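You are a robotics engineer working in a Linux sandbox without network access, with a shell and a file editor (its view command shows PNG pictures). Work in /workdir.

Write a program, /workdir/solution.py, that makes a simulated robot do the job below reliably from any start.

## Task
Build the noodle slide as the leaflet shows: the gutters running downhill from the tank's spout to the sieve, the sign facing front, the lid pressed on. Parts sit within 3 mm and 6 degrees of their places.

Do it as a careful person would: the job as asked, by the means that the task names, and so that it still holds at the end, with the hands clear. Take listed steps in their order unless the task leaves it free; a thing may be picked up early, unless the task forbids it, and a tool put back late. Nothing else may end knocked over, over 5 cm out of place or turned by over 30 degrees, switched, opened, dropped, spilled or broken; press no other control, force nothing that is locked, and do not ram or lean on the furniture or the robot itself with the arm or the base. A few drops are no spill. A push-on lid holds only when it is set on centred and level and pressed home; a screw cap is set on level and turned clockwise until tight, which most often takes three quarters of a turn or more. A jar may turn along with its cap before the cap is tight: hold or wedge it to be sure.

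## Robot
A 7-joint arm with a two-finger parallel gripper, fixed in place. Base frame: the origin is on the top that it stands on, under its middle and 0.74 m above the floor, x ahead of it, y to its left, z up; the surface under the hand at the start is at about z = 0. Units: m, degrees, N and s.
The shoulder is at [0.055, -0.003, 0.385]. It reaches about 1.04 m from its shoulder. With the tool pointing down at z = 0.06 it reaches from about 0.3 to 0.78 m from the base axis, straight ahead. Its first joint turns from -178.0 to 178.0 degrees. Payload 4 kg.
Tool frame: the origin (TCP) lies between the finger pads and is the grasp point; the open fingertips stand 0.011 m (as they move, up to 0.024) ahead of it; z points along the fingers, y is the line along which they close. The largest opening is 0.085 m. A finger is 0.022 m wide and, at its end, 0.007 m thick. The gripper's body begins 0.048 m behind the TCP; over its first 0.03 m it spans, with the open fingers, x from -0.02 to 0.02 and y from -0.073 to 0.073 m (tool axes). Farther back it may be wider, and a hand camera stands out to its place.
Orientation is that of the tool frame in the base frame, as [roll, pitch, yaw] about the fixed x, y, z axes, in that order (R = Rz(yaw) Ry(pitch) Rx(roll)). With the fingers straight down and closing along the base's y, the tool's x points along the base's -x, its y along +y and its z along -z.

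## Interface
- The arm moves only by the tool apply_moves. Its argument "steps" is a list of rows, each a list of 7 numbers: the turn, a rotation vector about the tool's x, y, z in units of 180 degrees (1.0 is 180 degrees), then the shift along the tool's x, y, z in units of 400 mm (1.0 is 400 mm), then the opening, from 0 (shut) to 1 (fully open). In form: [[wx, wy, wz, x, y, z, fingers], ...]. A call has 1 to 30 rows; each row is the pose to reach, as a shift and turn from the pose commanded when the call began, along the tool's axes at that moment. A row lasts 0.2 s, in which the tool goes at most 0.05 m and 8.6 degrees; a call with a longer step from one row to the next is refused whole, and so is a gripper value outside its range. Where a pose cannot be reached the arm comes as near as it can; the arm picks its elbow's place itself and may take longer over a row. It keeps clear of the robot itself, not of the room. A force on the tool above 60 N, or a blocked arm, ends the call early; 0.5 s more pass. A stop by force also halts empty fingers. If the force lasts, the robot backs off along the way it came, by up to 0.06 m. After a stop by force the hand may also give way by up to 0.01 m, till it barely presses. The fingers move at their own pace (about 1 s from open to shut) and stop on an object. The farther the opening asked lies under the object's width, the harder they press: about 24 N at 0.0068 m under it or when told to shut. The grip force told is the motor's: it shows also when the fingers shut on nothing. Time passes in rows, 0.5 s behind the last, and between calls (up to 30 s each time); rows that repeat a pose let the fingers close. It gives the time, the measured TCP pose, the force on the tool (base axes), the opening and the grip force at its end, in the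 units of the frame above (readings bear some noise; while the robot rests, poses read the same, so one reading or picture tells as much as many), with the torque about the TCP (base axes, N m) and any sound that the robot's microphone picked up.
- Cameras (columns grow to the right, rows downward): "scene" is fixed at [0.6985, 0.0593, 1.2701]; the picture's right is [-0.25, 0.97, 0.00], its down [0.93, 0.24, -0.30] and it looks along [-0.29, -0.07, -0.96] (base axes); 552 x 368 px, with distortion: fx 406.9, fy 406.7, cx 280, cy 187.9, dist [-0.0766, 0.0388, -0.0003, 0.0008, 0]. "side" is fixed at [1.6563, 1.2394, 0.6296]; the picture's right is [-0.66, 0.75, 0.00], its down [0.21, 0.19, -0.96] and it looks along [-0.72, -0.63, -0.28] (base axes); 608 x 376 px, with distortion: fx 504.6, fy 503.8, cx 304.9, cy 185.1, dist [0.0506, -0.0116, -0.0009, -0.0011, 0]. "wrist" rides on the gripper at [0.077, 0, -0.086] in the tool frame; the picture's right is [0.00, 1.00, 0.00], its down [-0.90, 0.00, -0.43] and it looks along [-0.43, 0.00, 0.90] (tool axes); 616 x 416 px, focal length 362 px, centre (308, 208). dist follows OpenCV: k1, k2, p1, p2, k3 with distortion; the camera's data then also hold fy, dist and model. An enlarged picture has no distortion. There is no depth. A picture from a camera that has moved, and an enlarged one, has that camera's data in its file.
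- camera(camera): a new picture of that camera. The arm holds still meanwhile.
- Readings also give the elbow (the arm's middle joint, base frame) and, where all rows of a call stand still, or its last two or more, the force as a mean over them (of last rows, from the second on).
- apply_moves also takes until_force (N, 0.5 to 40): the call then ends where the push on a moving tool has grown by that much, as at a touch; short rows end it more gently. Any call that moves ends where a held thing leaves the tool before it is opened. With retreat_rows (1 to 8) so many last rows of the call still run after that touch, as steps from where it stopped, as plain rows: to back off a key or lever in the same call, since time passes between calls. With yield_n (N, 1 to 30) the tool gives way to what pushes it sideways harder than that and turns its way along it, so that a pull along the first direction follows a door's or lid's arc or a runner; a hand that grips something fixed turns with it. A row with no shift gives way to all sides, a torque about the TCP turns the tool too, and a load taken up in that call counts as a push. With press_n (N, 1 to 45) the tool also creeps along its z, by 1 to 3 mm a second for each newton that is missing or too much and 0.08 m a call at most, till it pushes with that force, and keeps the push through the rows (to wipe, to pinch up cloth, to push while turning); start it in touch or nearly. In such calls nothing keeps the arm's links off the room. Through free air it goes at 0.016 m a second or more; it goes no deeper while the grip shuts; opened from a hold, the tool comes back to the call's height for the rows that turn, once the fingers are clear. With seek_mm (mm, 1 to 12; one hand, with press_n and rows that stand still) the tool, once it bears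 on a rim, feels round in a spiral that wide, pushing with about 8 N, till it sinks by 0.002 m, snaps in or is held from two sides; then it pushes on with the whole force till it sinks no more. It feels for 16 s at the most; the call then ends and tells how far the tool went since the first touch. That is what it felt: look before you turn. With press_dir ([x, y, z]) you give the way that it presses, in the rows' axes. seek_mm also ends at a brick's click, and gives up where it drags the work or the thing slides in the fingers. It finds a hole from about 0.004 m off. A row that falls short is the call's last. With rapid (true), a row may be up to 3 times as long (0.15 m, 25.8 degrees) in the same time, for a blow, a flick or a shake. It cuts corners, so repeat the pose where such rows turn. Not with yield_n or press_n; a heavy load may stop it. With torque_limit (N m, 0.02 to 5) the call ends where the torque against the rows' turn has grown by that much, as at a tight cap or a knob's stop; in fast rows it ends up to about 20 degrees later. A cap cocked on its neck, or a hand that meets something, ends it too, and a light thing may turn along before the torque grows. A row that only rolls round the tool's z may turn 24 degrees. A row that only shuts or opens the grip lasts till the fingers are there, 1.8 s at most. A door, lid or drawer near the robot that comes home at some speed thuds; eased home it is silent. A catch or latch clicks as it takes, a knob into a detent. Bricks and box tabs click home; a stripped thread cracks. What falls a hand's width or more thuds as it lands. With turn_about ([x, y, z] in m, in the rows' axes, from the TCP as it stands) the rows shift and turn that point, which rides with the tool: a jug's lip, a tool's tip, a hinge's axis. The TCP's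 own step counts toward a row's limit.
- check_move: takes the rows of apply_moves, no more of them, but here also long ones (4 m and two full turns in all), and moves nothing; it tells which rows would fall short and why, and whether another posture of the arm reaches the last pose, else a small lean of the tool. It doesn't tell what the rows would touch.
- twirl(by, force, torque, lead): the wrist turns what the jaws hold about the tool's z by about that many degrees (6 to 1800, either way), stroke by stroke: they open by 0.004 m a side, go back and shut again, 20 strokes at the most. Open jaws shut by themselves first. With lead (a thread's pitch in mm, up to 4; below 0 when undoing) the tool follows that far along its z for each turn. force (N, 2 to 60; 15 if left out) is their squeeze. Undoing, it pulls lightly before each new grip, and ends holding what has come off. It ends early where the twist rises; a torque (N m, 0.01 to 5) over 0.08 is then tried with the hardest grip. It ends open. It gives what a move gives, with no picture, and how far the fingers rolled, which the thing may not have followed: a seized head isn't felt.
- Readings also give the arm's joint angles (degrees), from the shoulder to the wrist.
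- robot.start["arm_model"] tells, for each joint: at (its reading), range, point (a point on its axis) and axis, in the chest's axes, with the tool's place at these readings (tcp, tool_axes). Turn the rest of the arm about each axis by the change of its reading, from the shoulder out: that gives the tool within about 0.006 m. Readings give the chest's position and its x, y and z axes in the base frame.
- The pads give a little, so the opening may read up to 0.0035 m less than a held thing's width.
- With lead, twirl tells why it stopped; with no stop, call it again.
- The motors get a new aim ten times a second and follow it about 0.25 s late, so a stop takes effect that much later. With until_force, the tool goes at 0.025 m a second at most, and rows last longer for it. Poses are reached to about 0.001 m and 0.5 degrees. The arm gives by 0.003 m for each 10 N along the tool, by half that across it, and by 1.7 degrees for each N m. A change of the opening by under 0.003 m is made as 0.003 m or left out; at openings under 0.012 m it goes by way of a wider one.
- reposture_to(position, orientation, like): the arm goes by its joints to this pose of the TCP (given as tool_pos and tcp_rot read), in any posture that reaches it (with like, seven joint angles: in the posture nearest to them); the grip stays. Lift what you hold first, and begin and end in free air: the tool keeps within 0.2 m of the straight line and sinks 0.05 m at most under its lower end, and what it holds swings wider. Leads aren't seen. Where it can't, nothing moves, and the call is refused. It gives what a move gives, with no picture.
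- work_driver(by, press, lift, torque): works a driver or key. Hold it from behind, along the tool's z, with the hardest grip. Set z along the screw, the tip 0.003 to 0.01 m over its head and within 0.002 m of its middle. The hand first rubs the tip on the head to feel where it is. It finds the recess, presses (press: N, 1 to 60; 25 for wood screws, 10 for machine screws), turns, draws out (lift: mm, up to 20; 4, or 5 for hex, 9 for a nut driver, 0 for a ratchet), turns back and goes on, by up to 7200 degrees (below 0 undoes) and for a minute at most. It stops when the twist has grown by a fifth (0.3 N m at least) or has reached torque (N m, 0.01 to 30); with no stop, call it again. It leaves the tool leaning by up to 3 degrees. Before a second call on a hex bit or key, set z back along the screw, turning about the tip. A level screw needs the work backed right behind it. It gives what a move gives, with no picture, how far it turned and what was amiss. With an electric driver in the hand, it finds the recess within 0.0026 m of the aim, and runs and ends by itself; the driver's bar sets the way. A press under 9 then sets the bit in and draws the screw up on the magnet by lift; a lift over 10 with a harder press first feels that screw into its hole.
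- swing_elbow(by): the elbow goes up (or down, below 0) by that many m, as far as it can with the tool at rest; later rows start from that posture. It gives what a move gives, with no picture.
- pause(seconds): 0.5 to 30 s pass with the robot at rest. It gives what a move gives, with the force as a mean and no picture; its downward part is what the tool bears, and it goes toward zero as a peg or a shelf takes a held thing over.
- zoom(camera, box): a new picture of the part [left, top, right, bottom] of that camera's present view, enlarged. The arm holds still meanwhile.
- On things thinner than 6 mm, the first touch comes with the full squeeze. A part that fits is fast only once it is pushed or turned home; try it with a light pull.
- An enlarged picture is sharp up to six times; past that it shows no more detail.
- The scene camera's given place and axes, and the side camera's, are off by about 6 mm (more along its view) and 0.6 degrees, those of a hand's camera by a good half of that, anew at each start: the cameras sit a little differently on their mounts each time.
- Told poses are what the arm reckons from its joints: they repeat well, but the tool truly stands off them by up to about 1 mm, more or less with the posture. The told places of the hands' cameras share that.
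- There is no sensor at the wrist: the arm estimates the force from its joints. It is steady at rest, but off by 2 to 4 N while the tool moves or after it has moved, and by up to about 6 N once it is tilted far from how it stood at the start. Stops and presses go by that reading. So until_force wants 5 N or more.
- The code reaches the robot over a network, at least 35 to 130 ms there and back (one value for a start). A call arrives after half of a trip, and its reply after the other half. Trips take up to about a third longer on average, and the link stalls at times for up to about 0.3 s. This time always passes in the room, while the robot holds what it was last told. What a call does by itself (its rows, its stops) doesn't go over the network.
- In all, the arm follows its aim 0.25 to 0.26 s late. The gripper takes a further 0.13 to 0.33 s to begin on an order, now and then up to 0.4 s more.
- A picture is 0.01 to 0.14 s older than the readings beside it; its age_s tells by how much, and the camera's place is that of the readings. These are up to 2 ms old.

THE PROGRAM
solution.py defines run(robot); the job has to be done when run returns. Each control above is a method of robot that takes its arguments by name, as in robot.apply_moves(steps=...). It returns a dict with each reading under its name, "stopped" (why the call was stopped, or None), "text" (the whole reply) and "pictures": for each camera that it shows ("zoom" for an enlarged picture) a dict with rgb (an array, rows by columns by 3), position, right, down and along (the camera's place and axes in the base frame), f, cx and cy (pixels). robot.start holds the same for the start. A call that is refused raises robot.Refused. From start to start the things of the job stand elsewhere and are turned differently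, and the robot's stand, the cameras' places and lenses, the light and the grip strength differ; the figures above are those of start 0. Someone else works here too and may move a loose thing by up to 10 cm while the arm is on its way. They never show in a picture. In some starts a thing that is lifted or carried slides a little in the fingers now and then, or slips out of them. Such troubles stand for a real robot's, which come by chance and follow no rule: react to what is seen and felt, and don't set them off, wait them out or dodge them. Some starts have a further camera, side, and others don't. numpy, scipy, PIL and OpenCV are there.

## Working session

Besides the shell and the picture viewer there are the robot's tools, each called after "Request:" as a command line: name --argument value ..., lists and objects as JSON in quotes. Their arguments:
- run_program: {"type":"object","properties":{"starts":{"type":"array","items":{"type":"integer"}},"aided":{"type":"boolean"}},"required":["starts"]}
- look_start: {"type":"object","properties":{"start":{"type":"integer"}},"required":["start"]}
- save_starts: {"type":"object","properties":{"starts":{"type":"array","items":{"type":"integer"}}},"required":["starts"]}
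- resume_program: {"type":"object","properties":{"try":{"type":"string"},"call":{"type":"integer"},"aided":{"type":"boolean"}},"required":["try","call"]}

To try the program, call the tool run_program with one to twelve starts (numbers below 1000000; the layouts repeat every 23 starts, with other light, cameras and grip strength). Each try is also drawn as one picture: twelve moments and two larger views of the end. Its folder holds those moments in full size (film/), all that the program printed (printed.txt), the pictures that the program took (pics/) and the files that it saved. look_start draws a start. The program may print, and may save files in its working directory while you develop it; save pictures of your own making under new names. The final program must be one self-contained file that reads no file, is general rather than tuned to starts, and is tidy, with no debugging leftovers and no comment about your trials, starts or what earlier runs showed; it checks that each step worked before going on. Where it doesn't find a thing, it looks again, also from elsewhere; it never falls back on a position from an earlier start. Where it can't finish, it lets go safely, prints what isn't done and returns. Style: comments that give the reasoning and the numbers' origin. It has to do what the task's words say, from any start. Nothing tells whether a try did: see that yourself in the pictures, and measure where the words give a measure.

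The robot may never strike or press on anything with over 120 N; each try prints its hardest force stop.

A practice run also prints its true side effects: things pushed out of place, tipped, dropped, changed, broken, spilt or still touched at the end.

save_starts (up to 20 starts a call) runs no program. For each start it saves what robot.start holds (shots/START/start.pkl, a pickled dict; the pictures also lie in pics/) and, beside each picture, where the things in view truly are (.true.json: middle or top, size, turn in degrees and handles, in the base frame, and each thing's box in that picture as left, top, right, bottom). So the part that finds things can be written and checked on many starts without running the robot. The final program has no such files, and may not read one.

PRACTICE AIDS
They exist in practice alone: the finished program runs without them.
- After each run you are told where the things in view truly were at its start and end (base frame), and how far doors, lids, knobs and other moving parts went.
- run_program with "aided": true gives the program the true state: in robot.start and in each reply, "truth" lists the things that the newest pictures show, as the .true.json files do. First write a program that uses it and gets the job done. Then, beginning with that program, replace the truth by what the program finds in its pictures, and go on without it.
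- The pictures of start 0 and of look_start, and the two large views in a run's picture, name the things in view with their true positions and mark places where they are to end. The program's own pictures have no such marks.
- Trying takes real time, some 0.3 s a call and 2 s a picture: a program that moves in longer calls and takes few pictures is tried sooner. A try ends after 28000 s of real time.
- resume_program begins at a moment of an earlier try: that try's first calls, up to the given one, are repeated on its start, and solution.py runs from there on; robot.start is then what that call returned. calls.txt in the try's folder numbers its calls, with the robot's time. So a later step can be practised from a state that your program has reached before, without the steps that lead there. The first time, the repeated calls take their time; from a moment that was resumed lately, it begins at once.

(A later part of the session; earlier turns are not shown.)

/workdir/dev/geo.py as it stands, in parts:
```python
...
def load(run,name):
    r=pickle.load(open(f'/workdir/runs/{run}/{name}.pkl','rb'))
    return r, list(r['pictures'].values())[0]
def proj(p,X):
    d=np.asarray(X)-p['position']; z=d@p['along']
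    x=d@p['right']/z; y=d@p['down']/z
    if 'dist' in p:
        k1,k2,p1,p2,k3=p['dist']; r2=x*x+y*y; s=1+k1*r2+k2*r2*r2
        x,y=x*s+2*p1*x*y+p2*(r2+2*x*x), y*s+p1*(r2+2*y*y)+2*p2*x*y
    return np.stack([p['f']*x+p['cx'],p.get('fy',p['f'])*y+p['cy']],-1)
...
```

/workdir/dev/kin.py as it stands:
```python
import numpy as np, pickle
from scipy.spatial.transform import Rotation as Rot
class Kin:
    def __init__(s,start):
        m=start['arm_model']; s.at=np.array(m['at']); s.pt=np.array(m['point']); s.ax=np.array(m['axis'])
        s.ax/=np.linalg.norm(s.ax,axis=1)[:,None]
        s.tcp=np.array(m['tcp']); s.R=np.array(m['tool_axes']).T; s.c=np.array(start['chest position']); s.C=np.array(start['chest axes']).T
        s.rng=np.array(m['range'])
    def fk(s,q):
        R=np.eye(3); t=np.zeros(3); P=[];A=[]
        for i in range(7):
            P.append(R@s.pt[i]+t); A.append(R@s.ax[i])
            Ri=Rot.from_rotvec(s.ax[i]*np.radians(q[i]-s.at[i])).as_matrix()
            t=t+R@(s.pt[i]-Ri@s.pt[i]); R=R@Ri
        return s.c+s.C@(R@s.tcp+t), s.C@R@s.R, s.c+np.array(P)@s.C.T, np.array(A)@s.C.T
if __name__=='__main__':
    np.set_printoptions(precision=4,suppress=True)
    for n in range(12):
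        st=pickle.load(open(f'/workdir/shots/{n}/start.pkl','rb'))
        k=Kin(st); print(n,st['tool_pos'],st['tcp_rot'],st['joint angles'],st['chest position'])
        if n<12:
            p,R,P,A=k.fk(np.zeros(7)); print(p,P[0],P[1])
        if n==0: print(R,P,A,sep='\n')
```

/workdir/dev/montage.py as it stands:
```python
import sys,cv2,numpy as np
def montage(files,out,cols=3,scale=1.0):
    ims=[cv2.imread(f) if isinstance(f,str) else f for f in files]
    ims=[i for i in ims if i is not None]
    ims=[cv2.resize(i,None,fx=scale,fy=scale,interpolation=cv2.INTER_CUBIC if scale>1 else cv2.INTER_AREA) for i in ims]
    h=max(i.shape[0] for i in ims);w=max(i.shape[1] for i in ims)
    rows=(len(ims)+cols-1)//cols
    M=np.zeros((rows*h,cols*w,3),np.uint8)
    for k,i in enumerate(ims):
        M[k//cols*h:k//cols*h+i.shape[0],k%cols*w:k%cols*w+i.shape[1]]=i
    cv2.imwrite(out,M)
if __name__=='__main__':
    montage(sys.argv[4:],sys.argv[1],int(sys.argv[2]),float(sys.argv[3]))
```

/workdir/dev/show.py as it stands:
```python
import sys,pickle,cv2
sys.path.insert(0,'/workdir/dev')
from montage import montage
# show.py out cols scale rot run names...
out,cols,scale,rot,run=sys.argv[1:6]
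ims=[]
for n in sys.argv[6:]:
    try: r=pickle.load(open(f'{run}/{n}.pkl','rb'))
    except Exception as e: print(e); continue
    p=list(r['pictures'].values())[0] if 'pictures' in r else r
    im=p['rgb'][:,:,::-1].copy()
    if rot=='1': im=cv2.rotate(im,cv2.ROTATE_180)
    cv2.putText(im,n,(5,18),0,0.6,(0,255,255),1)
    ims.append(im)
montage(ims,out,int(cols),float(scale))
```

View /workdir/start0/pics/000_scene.png

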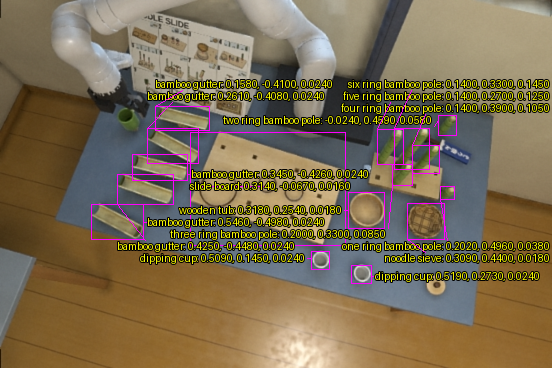

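```bash
cd /workdir && python3 dev/show.py view/sv4.png 3 0.8 0 runs/010_start4 s0 s1 s2 s3 s4 s5 && cat solution.py | tail -20 && ls runs runs/010_start4 shots/4 shots/4/pics && cat shots/4/pics/000_scene.true.json | head -50
```

```text
            Ts=[unpolar(a+(v-a)*k/n) for k in range(n+1)]
            d=np.array([apart(x,y) for x,y in zip(Ts,Ts[1:])])
            if d[:,0].max()<0.04 and d[:,1].max()<7.5: break
            n+=1
        Ts=Ts[1:]
        for i in range(0,len(Ts),20): s.rows(Ts[i:i+20])
    def shot(s,name):
        r=s.r.camera(camera='wrist'); import pickle; pickle.dump(r,open(name+'.pkl','wb'))
    def cam(s,x,y,z,yaw,pitch):
        R=(turn('z',yaw)@turn('x',180)@turn('y',-pitch))[:3,:3]
        s.arc(polar(pose(np.array([x,y,z])-R@[0.077,0,-0.086],R)))
def run(robot):
    a=A(robot)
    v=polar(a.T,a.q[6]); v[2]=0.42; a.arc(v)
    a.cam(0.36,-0.42,0.62,-70,-20); a.shot('s0')
    a.cam(0.46,-0.25,0.60,-20,-8); a.shot('s1')
    a.cam(0.40,0.0,0.62,0,-22); a.shot('s2')
    a.cam(0.42,0.36,0.62,30,-15); a.shot('s3')
    a.cam(0.16,0.50,0.62,70,-15); a.shot('s4')
    a.cam(0.40,0.22,0.50,75,5); a.shot('s5')
runs:
002_start1
003_start1
004_start1
005_start1
006_start1
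007_start0
007_start1
007_start2
007_start3
008_start3
009_start3
010_start10
010_start4
010_start5
010_start6
010_start7
010_start8

runs/010_start4:
calls.txt
film
film.png
log.txt
pics
printed.txt
s0.pkl
s1.pkl
s2.pkl
s3.pkl
s4.pkl
s5.pkl
solution.py

shots/4:
pics
start.pkl

shots/4/pics:
000_scene.json
000_scene.png
000_scene.true.json
000_side.json
000_side.png
000_side.true.json
000_wrist.json
000_wrist.png
000_wrist.true.json
{"time_s": 0.0, "things": [{"name": "slide board", "centre": [0.325, -0.049, 0.016], "size": [0.44, 0.255, 0.032], "yaw": 101.0, "tilt": 0, "foot_top_z": [0.0, 0.032], "box": [192, 147, 336, 230]}, {"name": "one ring bamboo pole", "centre": [0.034, 0.548, 0.038], "size": [0.029, 0.029, 0.075], "yaw": 162.0, "tilt": 0, "foot_top_z": [0.0, 0.075], "box": [458, 133, 473, 147]}, {"name": "two ring bamboo pole", "centre": [0.351, 0.544, 0.058], "size": [0.029, 0.029, 0.115], "yaw": -40.0, "tilt": 0, "foot_top_z": [0.0, 0.115], "box": [447, 226, 469, 240]}, {"name": "three ring bamboo pole", "centre": [0.2, 0.33, 0.085], "size": [0.029, 0.029, 0.155], "yaw": 90.0, "tilt": 0, "foot_top_z": [0.007, 0.162], "box": [387, 158, 408, 180]}, {"name": "four ring bamboo pole", "centre": [0.14, 0.39, 0.105], "size": [0.029, 0.029, 0.195], "yaw": 90.0, "tilt": 0, "foot_top_z": [0.007, 0.202], "box": [407, 138, 436, 166]}, {"name": "five ring bamboo pole", "centre": [0.14, 0.27, 0.125], "size": [0.029, 0.029, 0.235], "yaw": 90.0, "tilt": 0, "foot_top_z": [0.007, 0.242], "box": [371, 122, 398, 158]}, {"name": "six ring bamboo pole", "centre": [0.14, 0.33, 0.145], "size": [0.029, 0.029, 0.275], "yaw": 90.0, "tilt": 0, "foot_top_z": [0.007, 0.282], "box": [389, 121, 424, 162]}, {"name": "bamboo gutter", "centre": [0.495, -0.48, 0.024], "size": [0.171, 0.044, 0.048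], "yaw": -83.0, "tilt": 0, "foot_top_z": [0.0, 0.048], "box": [88, 199, 144, 218]}, {"name": "bamboo gutter", "centre": [0.396, -0.424, 0.024], "size": [0.171, 0.044, 0.048], "yaw": 83.0, "tilt": 0, "foot_top_z": [0.0, 0.048], "box": [115, 167, 171, 198]}, {"name": "bamboo gutter", "centre": [0.308, -0.392, 0.024], "size": [0.171, 0.044, 0.048], "yaw": 93.0, "tilt": 0, "foot_top_z": [0.0, 0.048], "box": [133, 147, 189, 170]}, {"name": "bamboo gutter", "centre": [0.237, -0.397, 0.024], "size": [0.171, 0.044, 0.048], "yaw": 88.0, "tilt": 0, "foot_top_z": [0.0, 0.048], "box": [138, 124, 194, 151]}, {"name": "bamboo gutter", "centre": [0.166, -0.417, 0.024], "size": [0.171, 0.044, 0.048], "yaw": -95.0, "tilt": 0, "foot_top_z": [0.0, 0.048], "box": [141, 105, 193, 129]}, {"name": "wooden tub", "centre": [0.405, 0.267, 0.018], "size": [0.11, 0.11, 0.036], "yaw": 93.0, "tilt": 0, "foot_top_z": [0.0, 0.036], "box": [342, 215, 380, 253]}, {"name": "noodle sieve", "centre": [0.335, 0.412, 0.018], "size": [0.112, 0.109, 0.036], "yaw": 112.0, "tilt": 0, "foot_top_z": [0.0, 0.036], "box": [392, 203, 431, 240]}, {"name": "dipping cup", "centre": [0.531, 0.241, 0.024], "size": [0.049, 0.049, 0.048], "yaw": 58.0, "tilt": 0, "foot_top_z": [0.0, 0.048], "box": [336, 264, 355, 282]}, {"name": "dipping cup", "centre": [0.236, 0.542, 0.024], "size": [0.049, 0.049, 0.048], "yaw": 28.0, "tilt": 0, "foot_top_z": [0.0, 0.048], "box": [445, 190, 467, 209]}]}
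```

View /workdir/view/sv4.png

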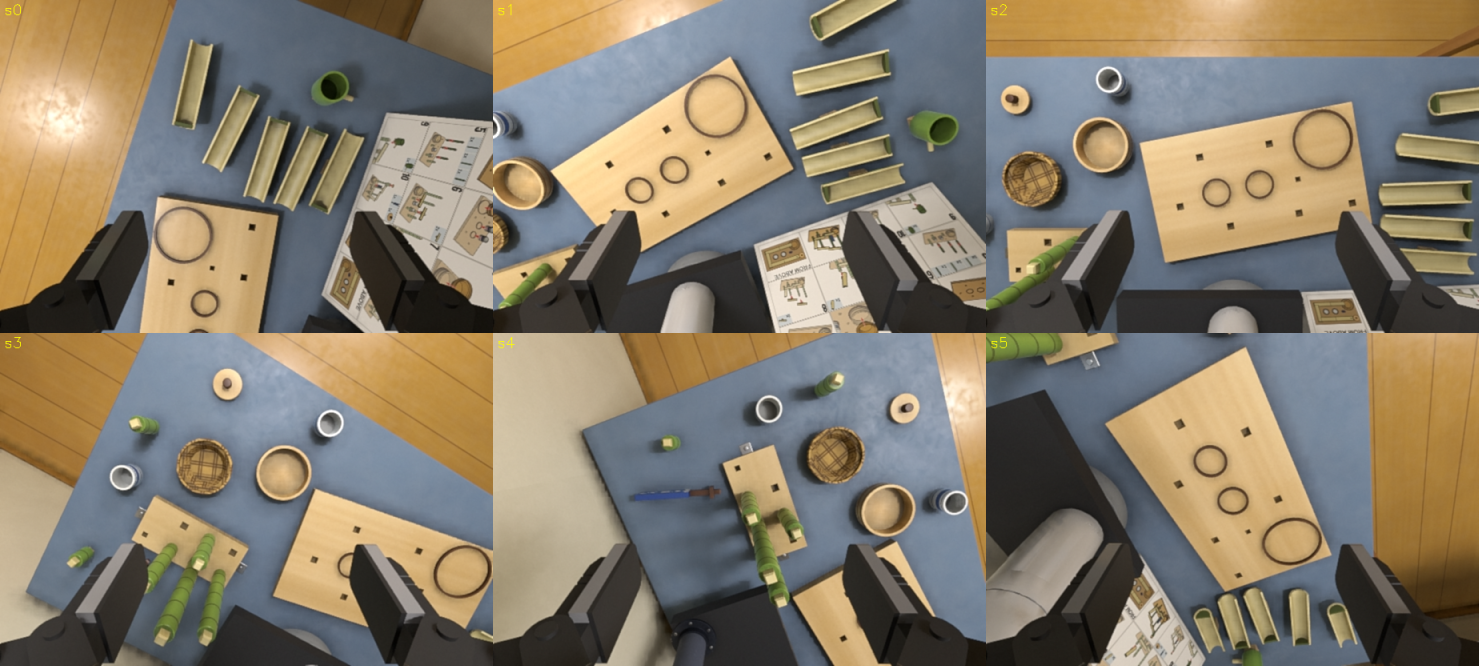

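```bash
cd /workdir && python3 dev/kin.py | head -40; python3 - <<'E'
import pickle
st=pickle.load(open('/workdir/shots/4/start.pkl','rb'))
print(st.keys()); print(st['arm_model'])
E
cat dev/m_env.py | head -40; grep -h -i -A3 "check" runs/00*/printed.txt | head -20
```

```text
0 [0.2927, -0.4548, 0.3166] [-180.0, 0.0, 180.0] [-61.3, 31.3, 3.0, 80.7, -1.7, 68.0, -115.6] [-0.0001, -0.0001, 0.3848]
[0.0596 0.0012 1.4294] [ 0.0599 -0.0001  0.2565] [ 0.0599 -0.0054  0.3848]
[[-1.      0.0005 -0.0001]
 [-0.0005 -1.     -0.0001]
 [-0.0001 -0.0001  1.    ]]
[[ 0.0599 -0.0001  0.2565]
 [ 0.0599 -0.0054  0.3848]
 [ 0.0599 -0.0118  0.5952]
 [ 0.0599 -0.0054  0.8055]
 [ 0.0598  0.0009  1.014 ]
 [ 0.0598  0.0011  1.1199]
 [ 0.0597  0.0012  1.2874]]
[[ 0.      0.      1.    ]
 [-0.0004  1.      0.    ]
 [ 0.     -0.     -1.    ]
 [-0.0004  1.      0.    ]
 [ 0.0001  0.0001 -1.    ]
 [-0.0005  1.      0.0001]
 [ 0.0001  0.0001 -1.    ]]
1 [0.4879, 0.1641, 0.3425] [180.0, 0.0, -179.9] [-7.1, 30.0, -44.0, 87.7, 21.5, 71.1, 140.0] [0.0002, -0.0, 0.3847]
[0.06   0.0014 1.4293] [0.0602 0.     0.2564] [ 0.0602 -0.0053  0.3847]
2 [0.3437, -0.4209, 0.2949] [180.0, 0.0, -180.0] [-53.9, 32.1, 3.7, 83.6, -2.2, 64.3, -122.0] [-0.0001, -0.0001, 0.3849]
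[0.06   0.0013 1.4295] [ 0.0599 -0.0001  0.2566] [ 0.06   -0.0055  0.3849]
3 [0.2647, -0.3758, 0.3635] [-180.0, 0.0, -179.9] [-58.6, 18.5, 4.1, 92.2, -1.4, 69.4, -116.9] [0.0, -0.0, 0.3848]
[0.0599 0.0013 1.4294] [0.06   0.     0.2565] [ 0.06   -0.0054  0.3848]
4 [0.4871, 0.1172, 0.3266] [180.0, 0.0, -179.9] [-18.9, 32.3, -53.8, 92.3, 27.4, 69.6, 139.7] [0.0, -0.0002, 0.385]
[0.0599 0.0011 1.4296] [ 0.06   -0.0002  0.2567] [ 0.06   -0.0056  0.385 ]
5 [0.427, 0.1551, 0.3475] [179.9, 0.0, -179.9] [-10.8, 21.6, -45.7, 98.3, 16.6, 67.0, 140.6] [0.0001, -0.0001, 0.3847]
[0.0601 0.0014 1.4294] [ 0.0601 -0.0001  0.2564] [ 0.0601 -0.0055  0.3847]
6 [0.3154, -0.3345, 0.346] [180.0, 0.0, -179.9] [-50.1, 18.5, 3.6, 95.6, -1.2, 66.0, -125.8] [0.0, 0.0, 0.3847]
[0.06   0.0014 1.4294] [0.06   0.     0.2564] [ 0.06   -0.0053  0.3847]
7 [0.5295, 0.076, 0.3179] [180.0, 0.0, -179.9] [-23.3, 38.2, -55.8, 86.7, 32.3, 72.5, 143.4] [-0.0001, -0.0001, 0.3848]
[0.0599 0.0012 1.4295] [ 0.0599 -0.0001  0.2565] [ 0.0599 -0.0054  0.3848]
8 [0.5081, -0.1924, 0.3369] [180.0, 0.0, -180.0] [-0.5, 30.0, 36.8, 84.4, -18.4, 71.7, -140.6] [0.0, 0.0, 0.3849]
[0.0601 0.0016 1.4296] [0.06   0.     0.2566] [ 0.06   -0.0054  0.3849]
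9 [0.5146, 0.1743, 0.3087] [-180.0, 0.0, -180.0] [-4.5, 35.4, -42.3, 85.5, 24.8, 68.6, 138.4] [0.0001, 0.0, 0.3847]
[0.06   0.0013 1.4294] [0.0601 0.     0.2564] [ 0.0601 -0.0054  0.3847]
10 [0.3377, -0.3315, 0.3293] [180.0, 0.0, 180.0] [-46.9, 20.8, 4.6, 95.4, -1.8, 63.8, -128.0] [-0.0, 0.0001, 0.3848]
[0.06   0.0013 1.4295] [0.06   0.0001 0.2565] [ 0.06   -0.0053  0.3848]
11 [0.4925, 0.2613, 0.3258] [180.0, 0.0, -179.9] [15.6, 32.9, -25.9, 80.1, 14.6, 70.4, 137.3] [-0.0001, -0.0001, 0.3848]
dict_keys(['stopped', 'text', 'time', 'tool_pos', 'tcp_rot', 'contact_force', 'moment', 'finger_gap', 'grip_force', 'joint angles', 'elbow', 'chest position', 'chest axes', 'pictures', 'arm_model'])
{'at': [-18.91, 32.29, -53.76, 92.26, 27.38, 69.62, 139.69], 'range': [[-175.0, 175.0], [-126.0, 126.0], [-175.0, 175.0], [2.0, 145.0], [-175.0, 175.0], [-117.0, 117.0], [-175.0, 175.0]], 'point': [[0.06, 0.0, -0.1283], [0.0583, -0.0051, 0.0], [0.1625, -0.0475, 0.1779], [0.2659, -0.079, 0.3585], [0.4118, 0.0526, 0.2885], [0.4873, 0.117, 0.2516], [0.4871, 0.1171, 0.0841]], 'axis': [[0.0, 0.0, 1.0], [0.3241, 0.946, 0.0], [-0.5053, 0.1732, -0.8454], [-0.4534, 0.7803, 0.4309], [-0.7137, -0.6074, 0.3488], [-0.6481, 0.7615, -0.0002], [0.0004, 0.0006, 1.0]], 'slides': [False, False, False, False, False, False, False], 'tcp': [0.4871, 0.117, -0.0579], 'tool_axes': [[-1.0, -0.0016, 0.0004], [-0.0016, 1.0, -0.0006], [-0.0004, -0.0006, -1.0]]}
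from m_more import *
from geo import onz,ray,load
cal=pickle.load(open('cal3.pkl','rb')); a,b='008_start3','009_start3'; ims=[]
def go(bd,D,objs,free=None,Rs=(8,5,3,2),dof=None,show=None,c=cal,R0=(12,8)):
    print(bd.__name__); d,_=fit(bd,D,[],objs,c,Rs=R0,verbose=False,dof=dof)
    d,_=fit(bd,d,free or list(D),objs,c,Rs=Rs,dof=dof); o=overlay(bd,d,objs,c); ims.extend([o[i] for i in show or range(len(o))]); return d
T=pose((0.18644,0.49635,0.0123),Rz(-.75)@Rx(-92.86))
go(sign,dict(c=3.2,s=5,ch=3,z1=15,ca=12,cb=12,z2=22,sa=5.7,sb=5.5,z3=65,a=20,b=5.5,h=175),[[T,[V(a,n) for n in ('sign1','sieve2')]+[V(b,n) for n in ('sign1','sign3')],{}]],dof=[0,1,2,3,5],show=(1,3),R0=(4,3))
go(lid,dict(p0=21.2,p1=24,z1=5,z2=6.8,r=28.8,z3=11.6,k=8.85,h=27.3),[[at(.49987,.4799),[V(b,n) for n in ('lid1','lid2','lid3')],{}]],show=(1,),R0=(4,3))
v=V('006_start1','t1'); p=load('006_start1','t1')[1]; c=onz(p,616-188,416-78,0.0795); print(c)
best=None
go(tank,dict(r=28,z0=20,h=79.5,ri=23.8,f=24.8,b=17,rs=5,ls=27.7,zs=31.2,sl=11.5),[[at(c[0],c[1],0,90),[v],{}]],'z0 b zs sl'.split(),dof=[0,1,2,3,4,5],c=np.zeros(6),R0=(40,30,20,12,8),Rs=(12,8,5,3,2))
def rack(d):
    m=Mesh().box(d['a'],d['b'],0,d['h'],WOOD)
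    for x,y,s in ((d['x0'],-30,'s'),(d['x0']+120,-30,'s'),(d['x0']+180,30,'ss')):
        s=d[s]; m.prism([(s,s,d['h']+.01),(0,0,d['h']+.01)],HOLE,pose((x,y+d['y0'],0)))
    return m
go(rack,dict(a=110,b=50,h=22,x0=-90,y0=0,s=7.5,ss=5.5),[[at(.17,.36,0,90),[V(a,n) for n in ('rack1','rack2','tub2')]+[V(b,n) for n in ('back1','back2','tub3')],{}]],show=(1,),Rs=(12,8,5,3,2))
def stand(d):
    m=Mesh().box(d['a'],d['b'],d['z0'],d['z1'],DARK,pose((d['x'],d['y'],0)))
    m.lathe([(d['r'],d['z1']),(d['r'],900)],[DARK],pose((d['px'],d['py'],0)))
    return m
p=load(b,'back2')[1]
for z in (0.06,0.08,0.1): print(z,[onz(p,616-(x-924)/.75,416-(y-624)/.75,z)[:2] for x,y in ((1021,828),(1222,824),(1208,756),(1053,759),(1186,766))])
p=load(b,'back1')[1]
for z in (0.06,0.08,0.1): print(z,[onz(p,616-(x-462)/.75,416-(y-624)/.75,z)[:2] for x,y in ((692,730),(664,720))])
montage(ims,'/workdir/view/fit_env.png',3,0.8)
```

```bash
cd /workdir && python3 - <<'E'
import sys; sys.path.insert(0,'dev')
from montage import montage
import cv2
a=cv2.imread('shots/4/pics/000_side.png'); b=cv2.imread('shots/7/pics/000_side.png'); c=cv2.imread('shots/4/pics/000_scene.png'); d=cv2.imread('shots/7/pics/000_scene.png')
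montage([x for x in (a,b,c,d) if x is not None],'view/env_a.png',2,1.3)
E
```

```text
(no output)
```

View /workdir/view/env_a.png

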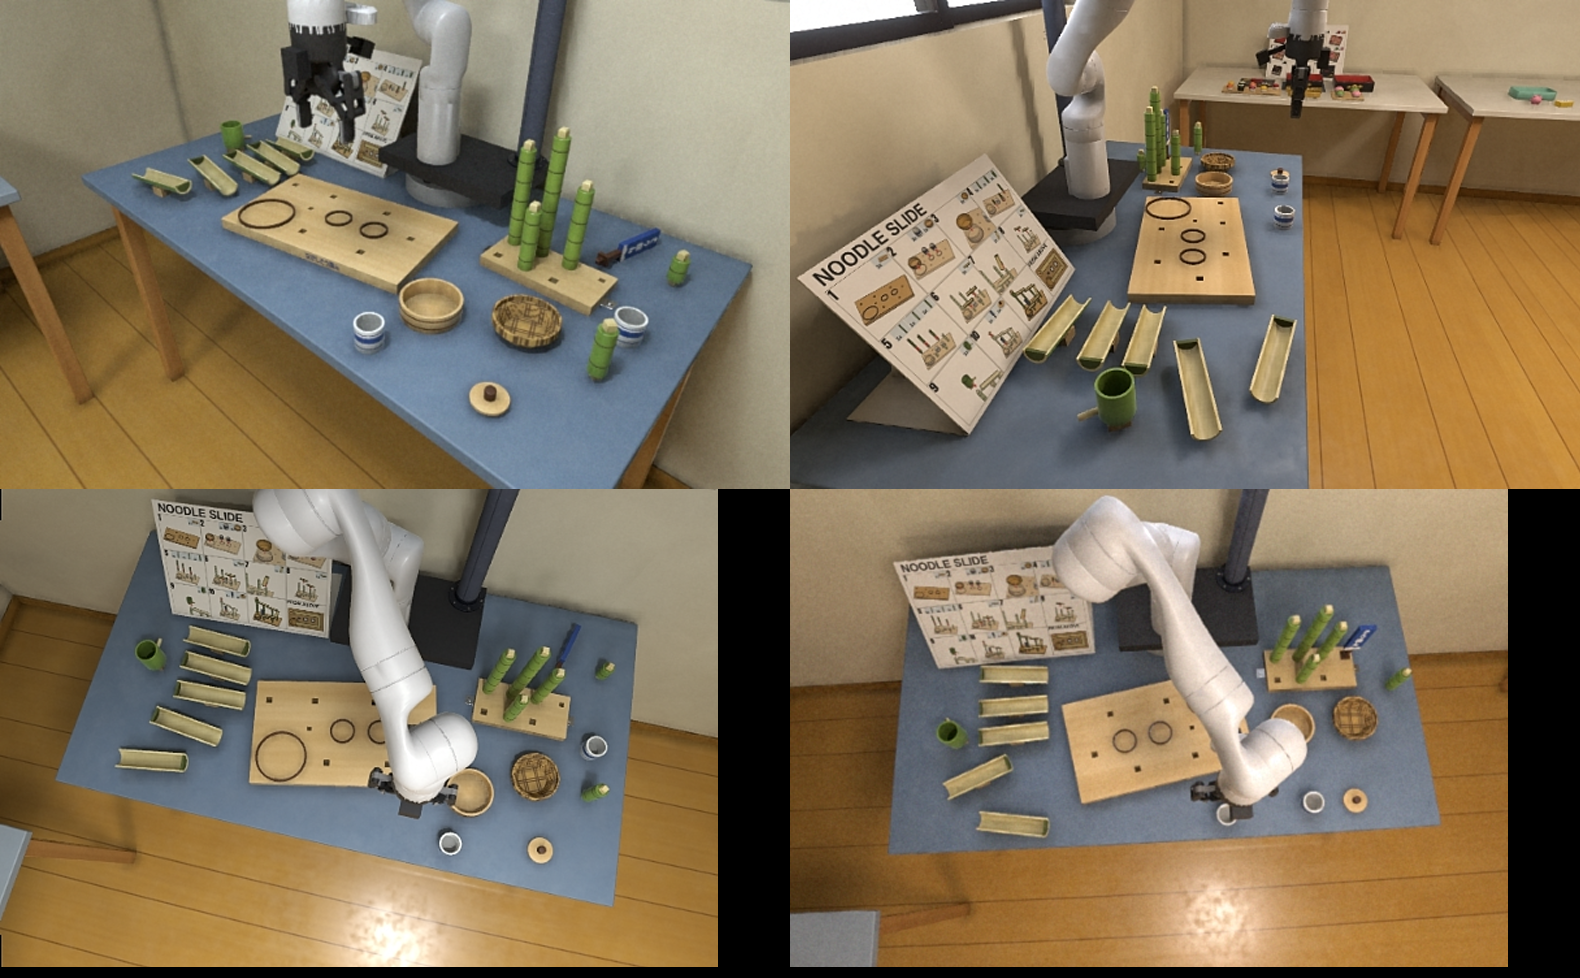

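```bash
cd /workdir && python3 - <<'E'
import sys; sys.path.insert(0,'dev')
from geo import *
from scipy.optimize import least_squares
from scipy.spatial.transform import Rotation as Rot
st=pickle.load(open('shots/7/start.pkl','rb')); s4=pickle.load(open('shots/4/start.pkl','rb'))
def corners(x,y,yaw,w,l,lean):
    R=Rot.from_euler('z',yaw,degrees=True).as_matrix(); u=np.array([-np.sin(np.radians(lean)),0,np.cos(np.radians(lean))])
    P=np.array([[0,-w/2,0]+u*l,[0,w/2,0]+u*l,[0,w/2,0],[0,-w/2,0]])
    return P@R.T+[x,y,0]
def res(v):
    a=corners(*v[:3],*v[6:]); b=corners(*v[3:6],*v[6:]); r=[]
    r.append(proj(st['pictures']['side'],a)-(np.array([(798,278),(986,155),(1074,268),(968,433)])-[790,0])/1.3)
    r.append(proj(st['pictures']['scene'],a[[0,2,3]])-(np.array([(893,561),(1096,653),(934,668)])-[790,489])/1.3)
    r.append(proj(s4['pictures']['scene'],b[[0,2,3]])-(np.array([(152,499),(329,636),(173,613)])-[0,489])/1.3)
    r.append(proj(s4['pictures']['side'],b[[1,2,3]])-(np.array([(421,60),(385,176),(276,138)]))/1.3)
    return np.concatenate(r).ravel()
o=least_squares(res,[.1,-.4,0,.1,-.4,0,.42,.3,30]); print(o.x,o.fun.round(1))
E
```

```text
[ 0.0889 -0.4084  2.5559  0.1032 -0.3548  3.4094  0.4182  0.3053 29.0866] [ 3.   0.6  0.6  0.5  1.7  3.9  2.6  2.4 -2.4 -5.6 -2.7 -4.5  1.8 -5.  -3.4 -2.5 -0.4 -1.1 -1.  -0.4  1.8  3.7  0.5  6.3  0.5  3.9]
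```

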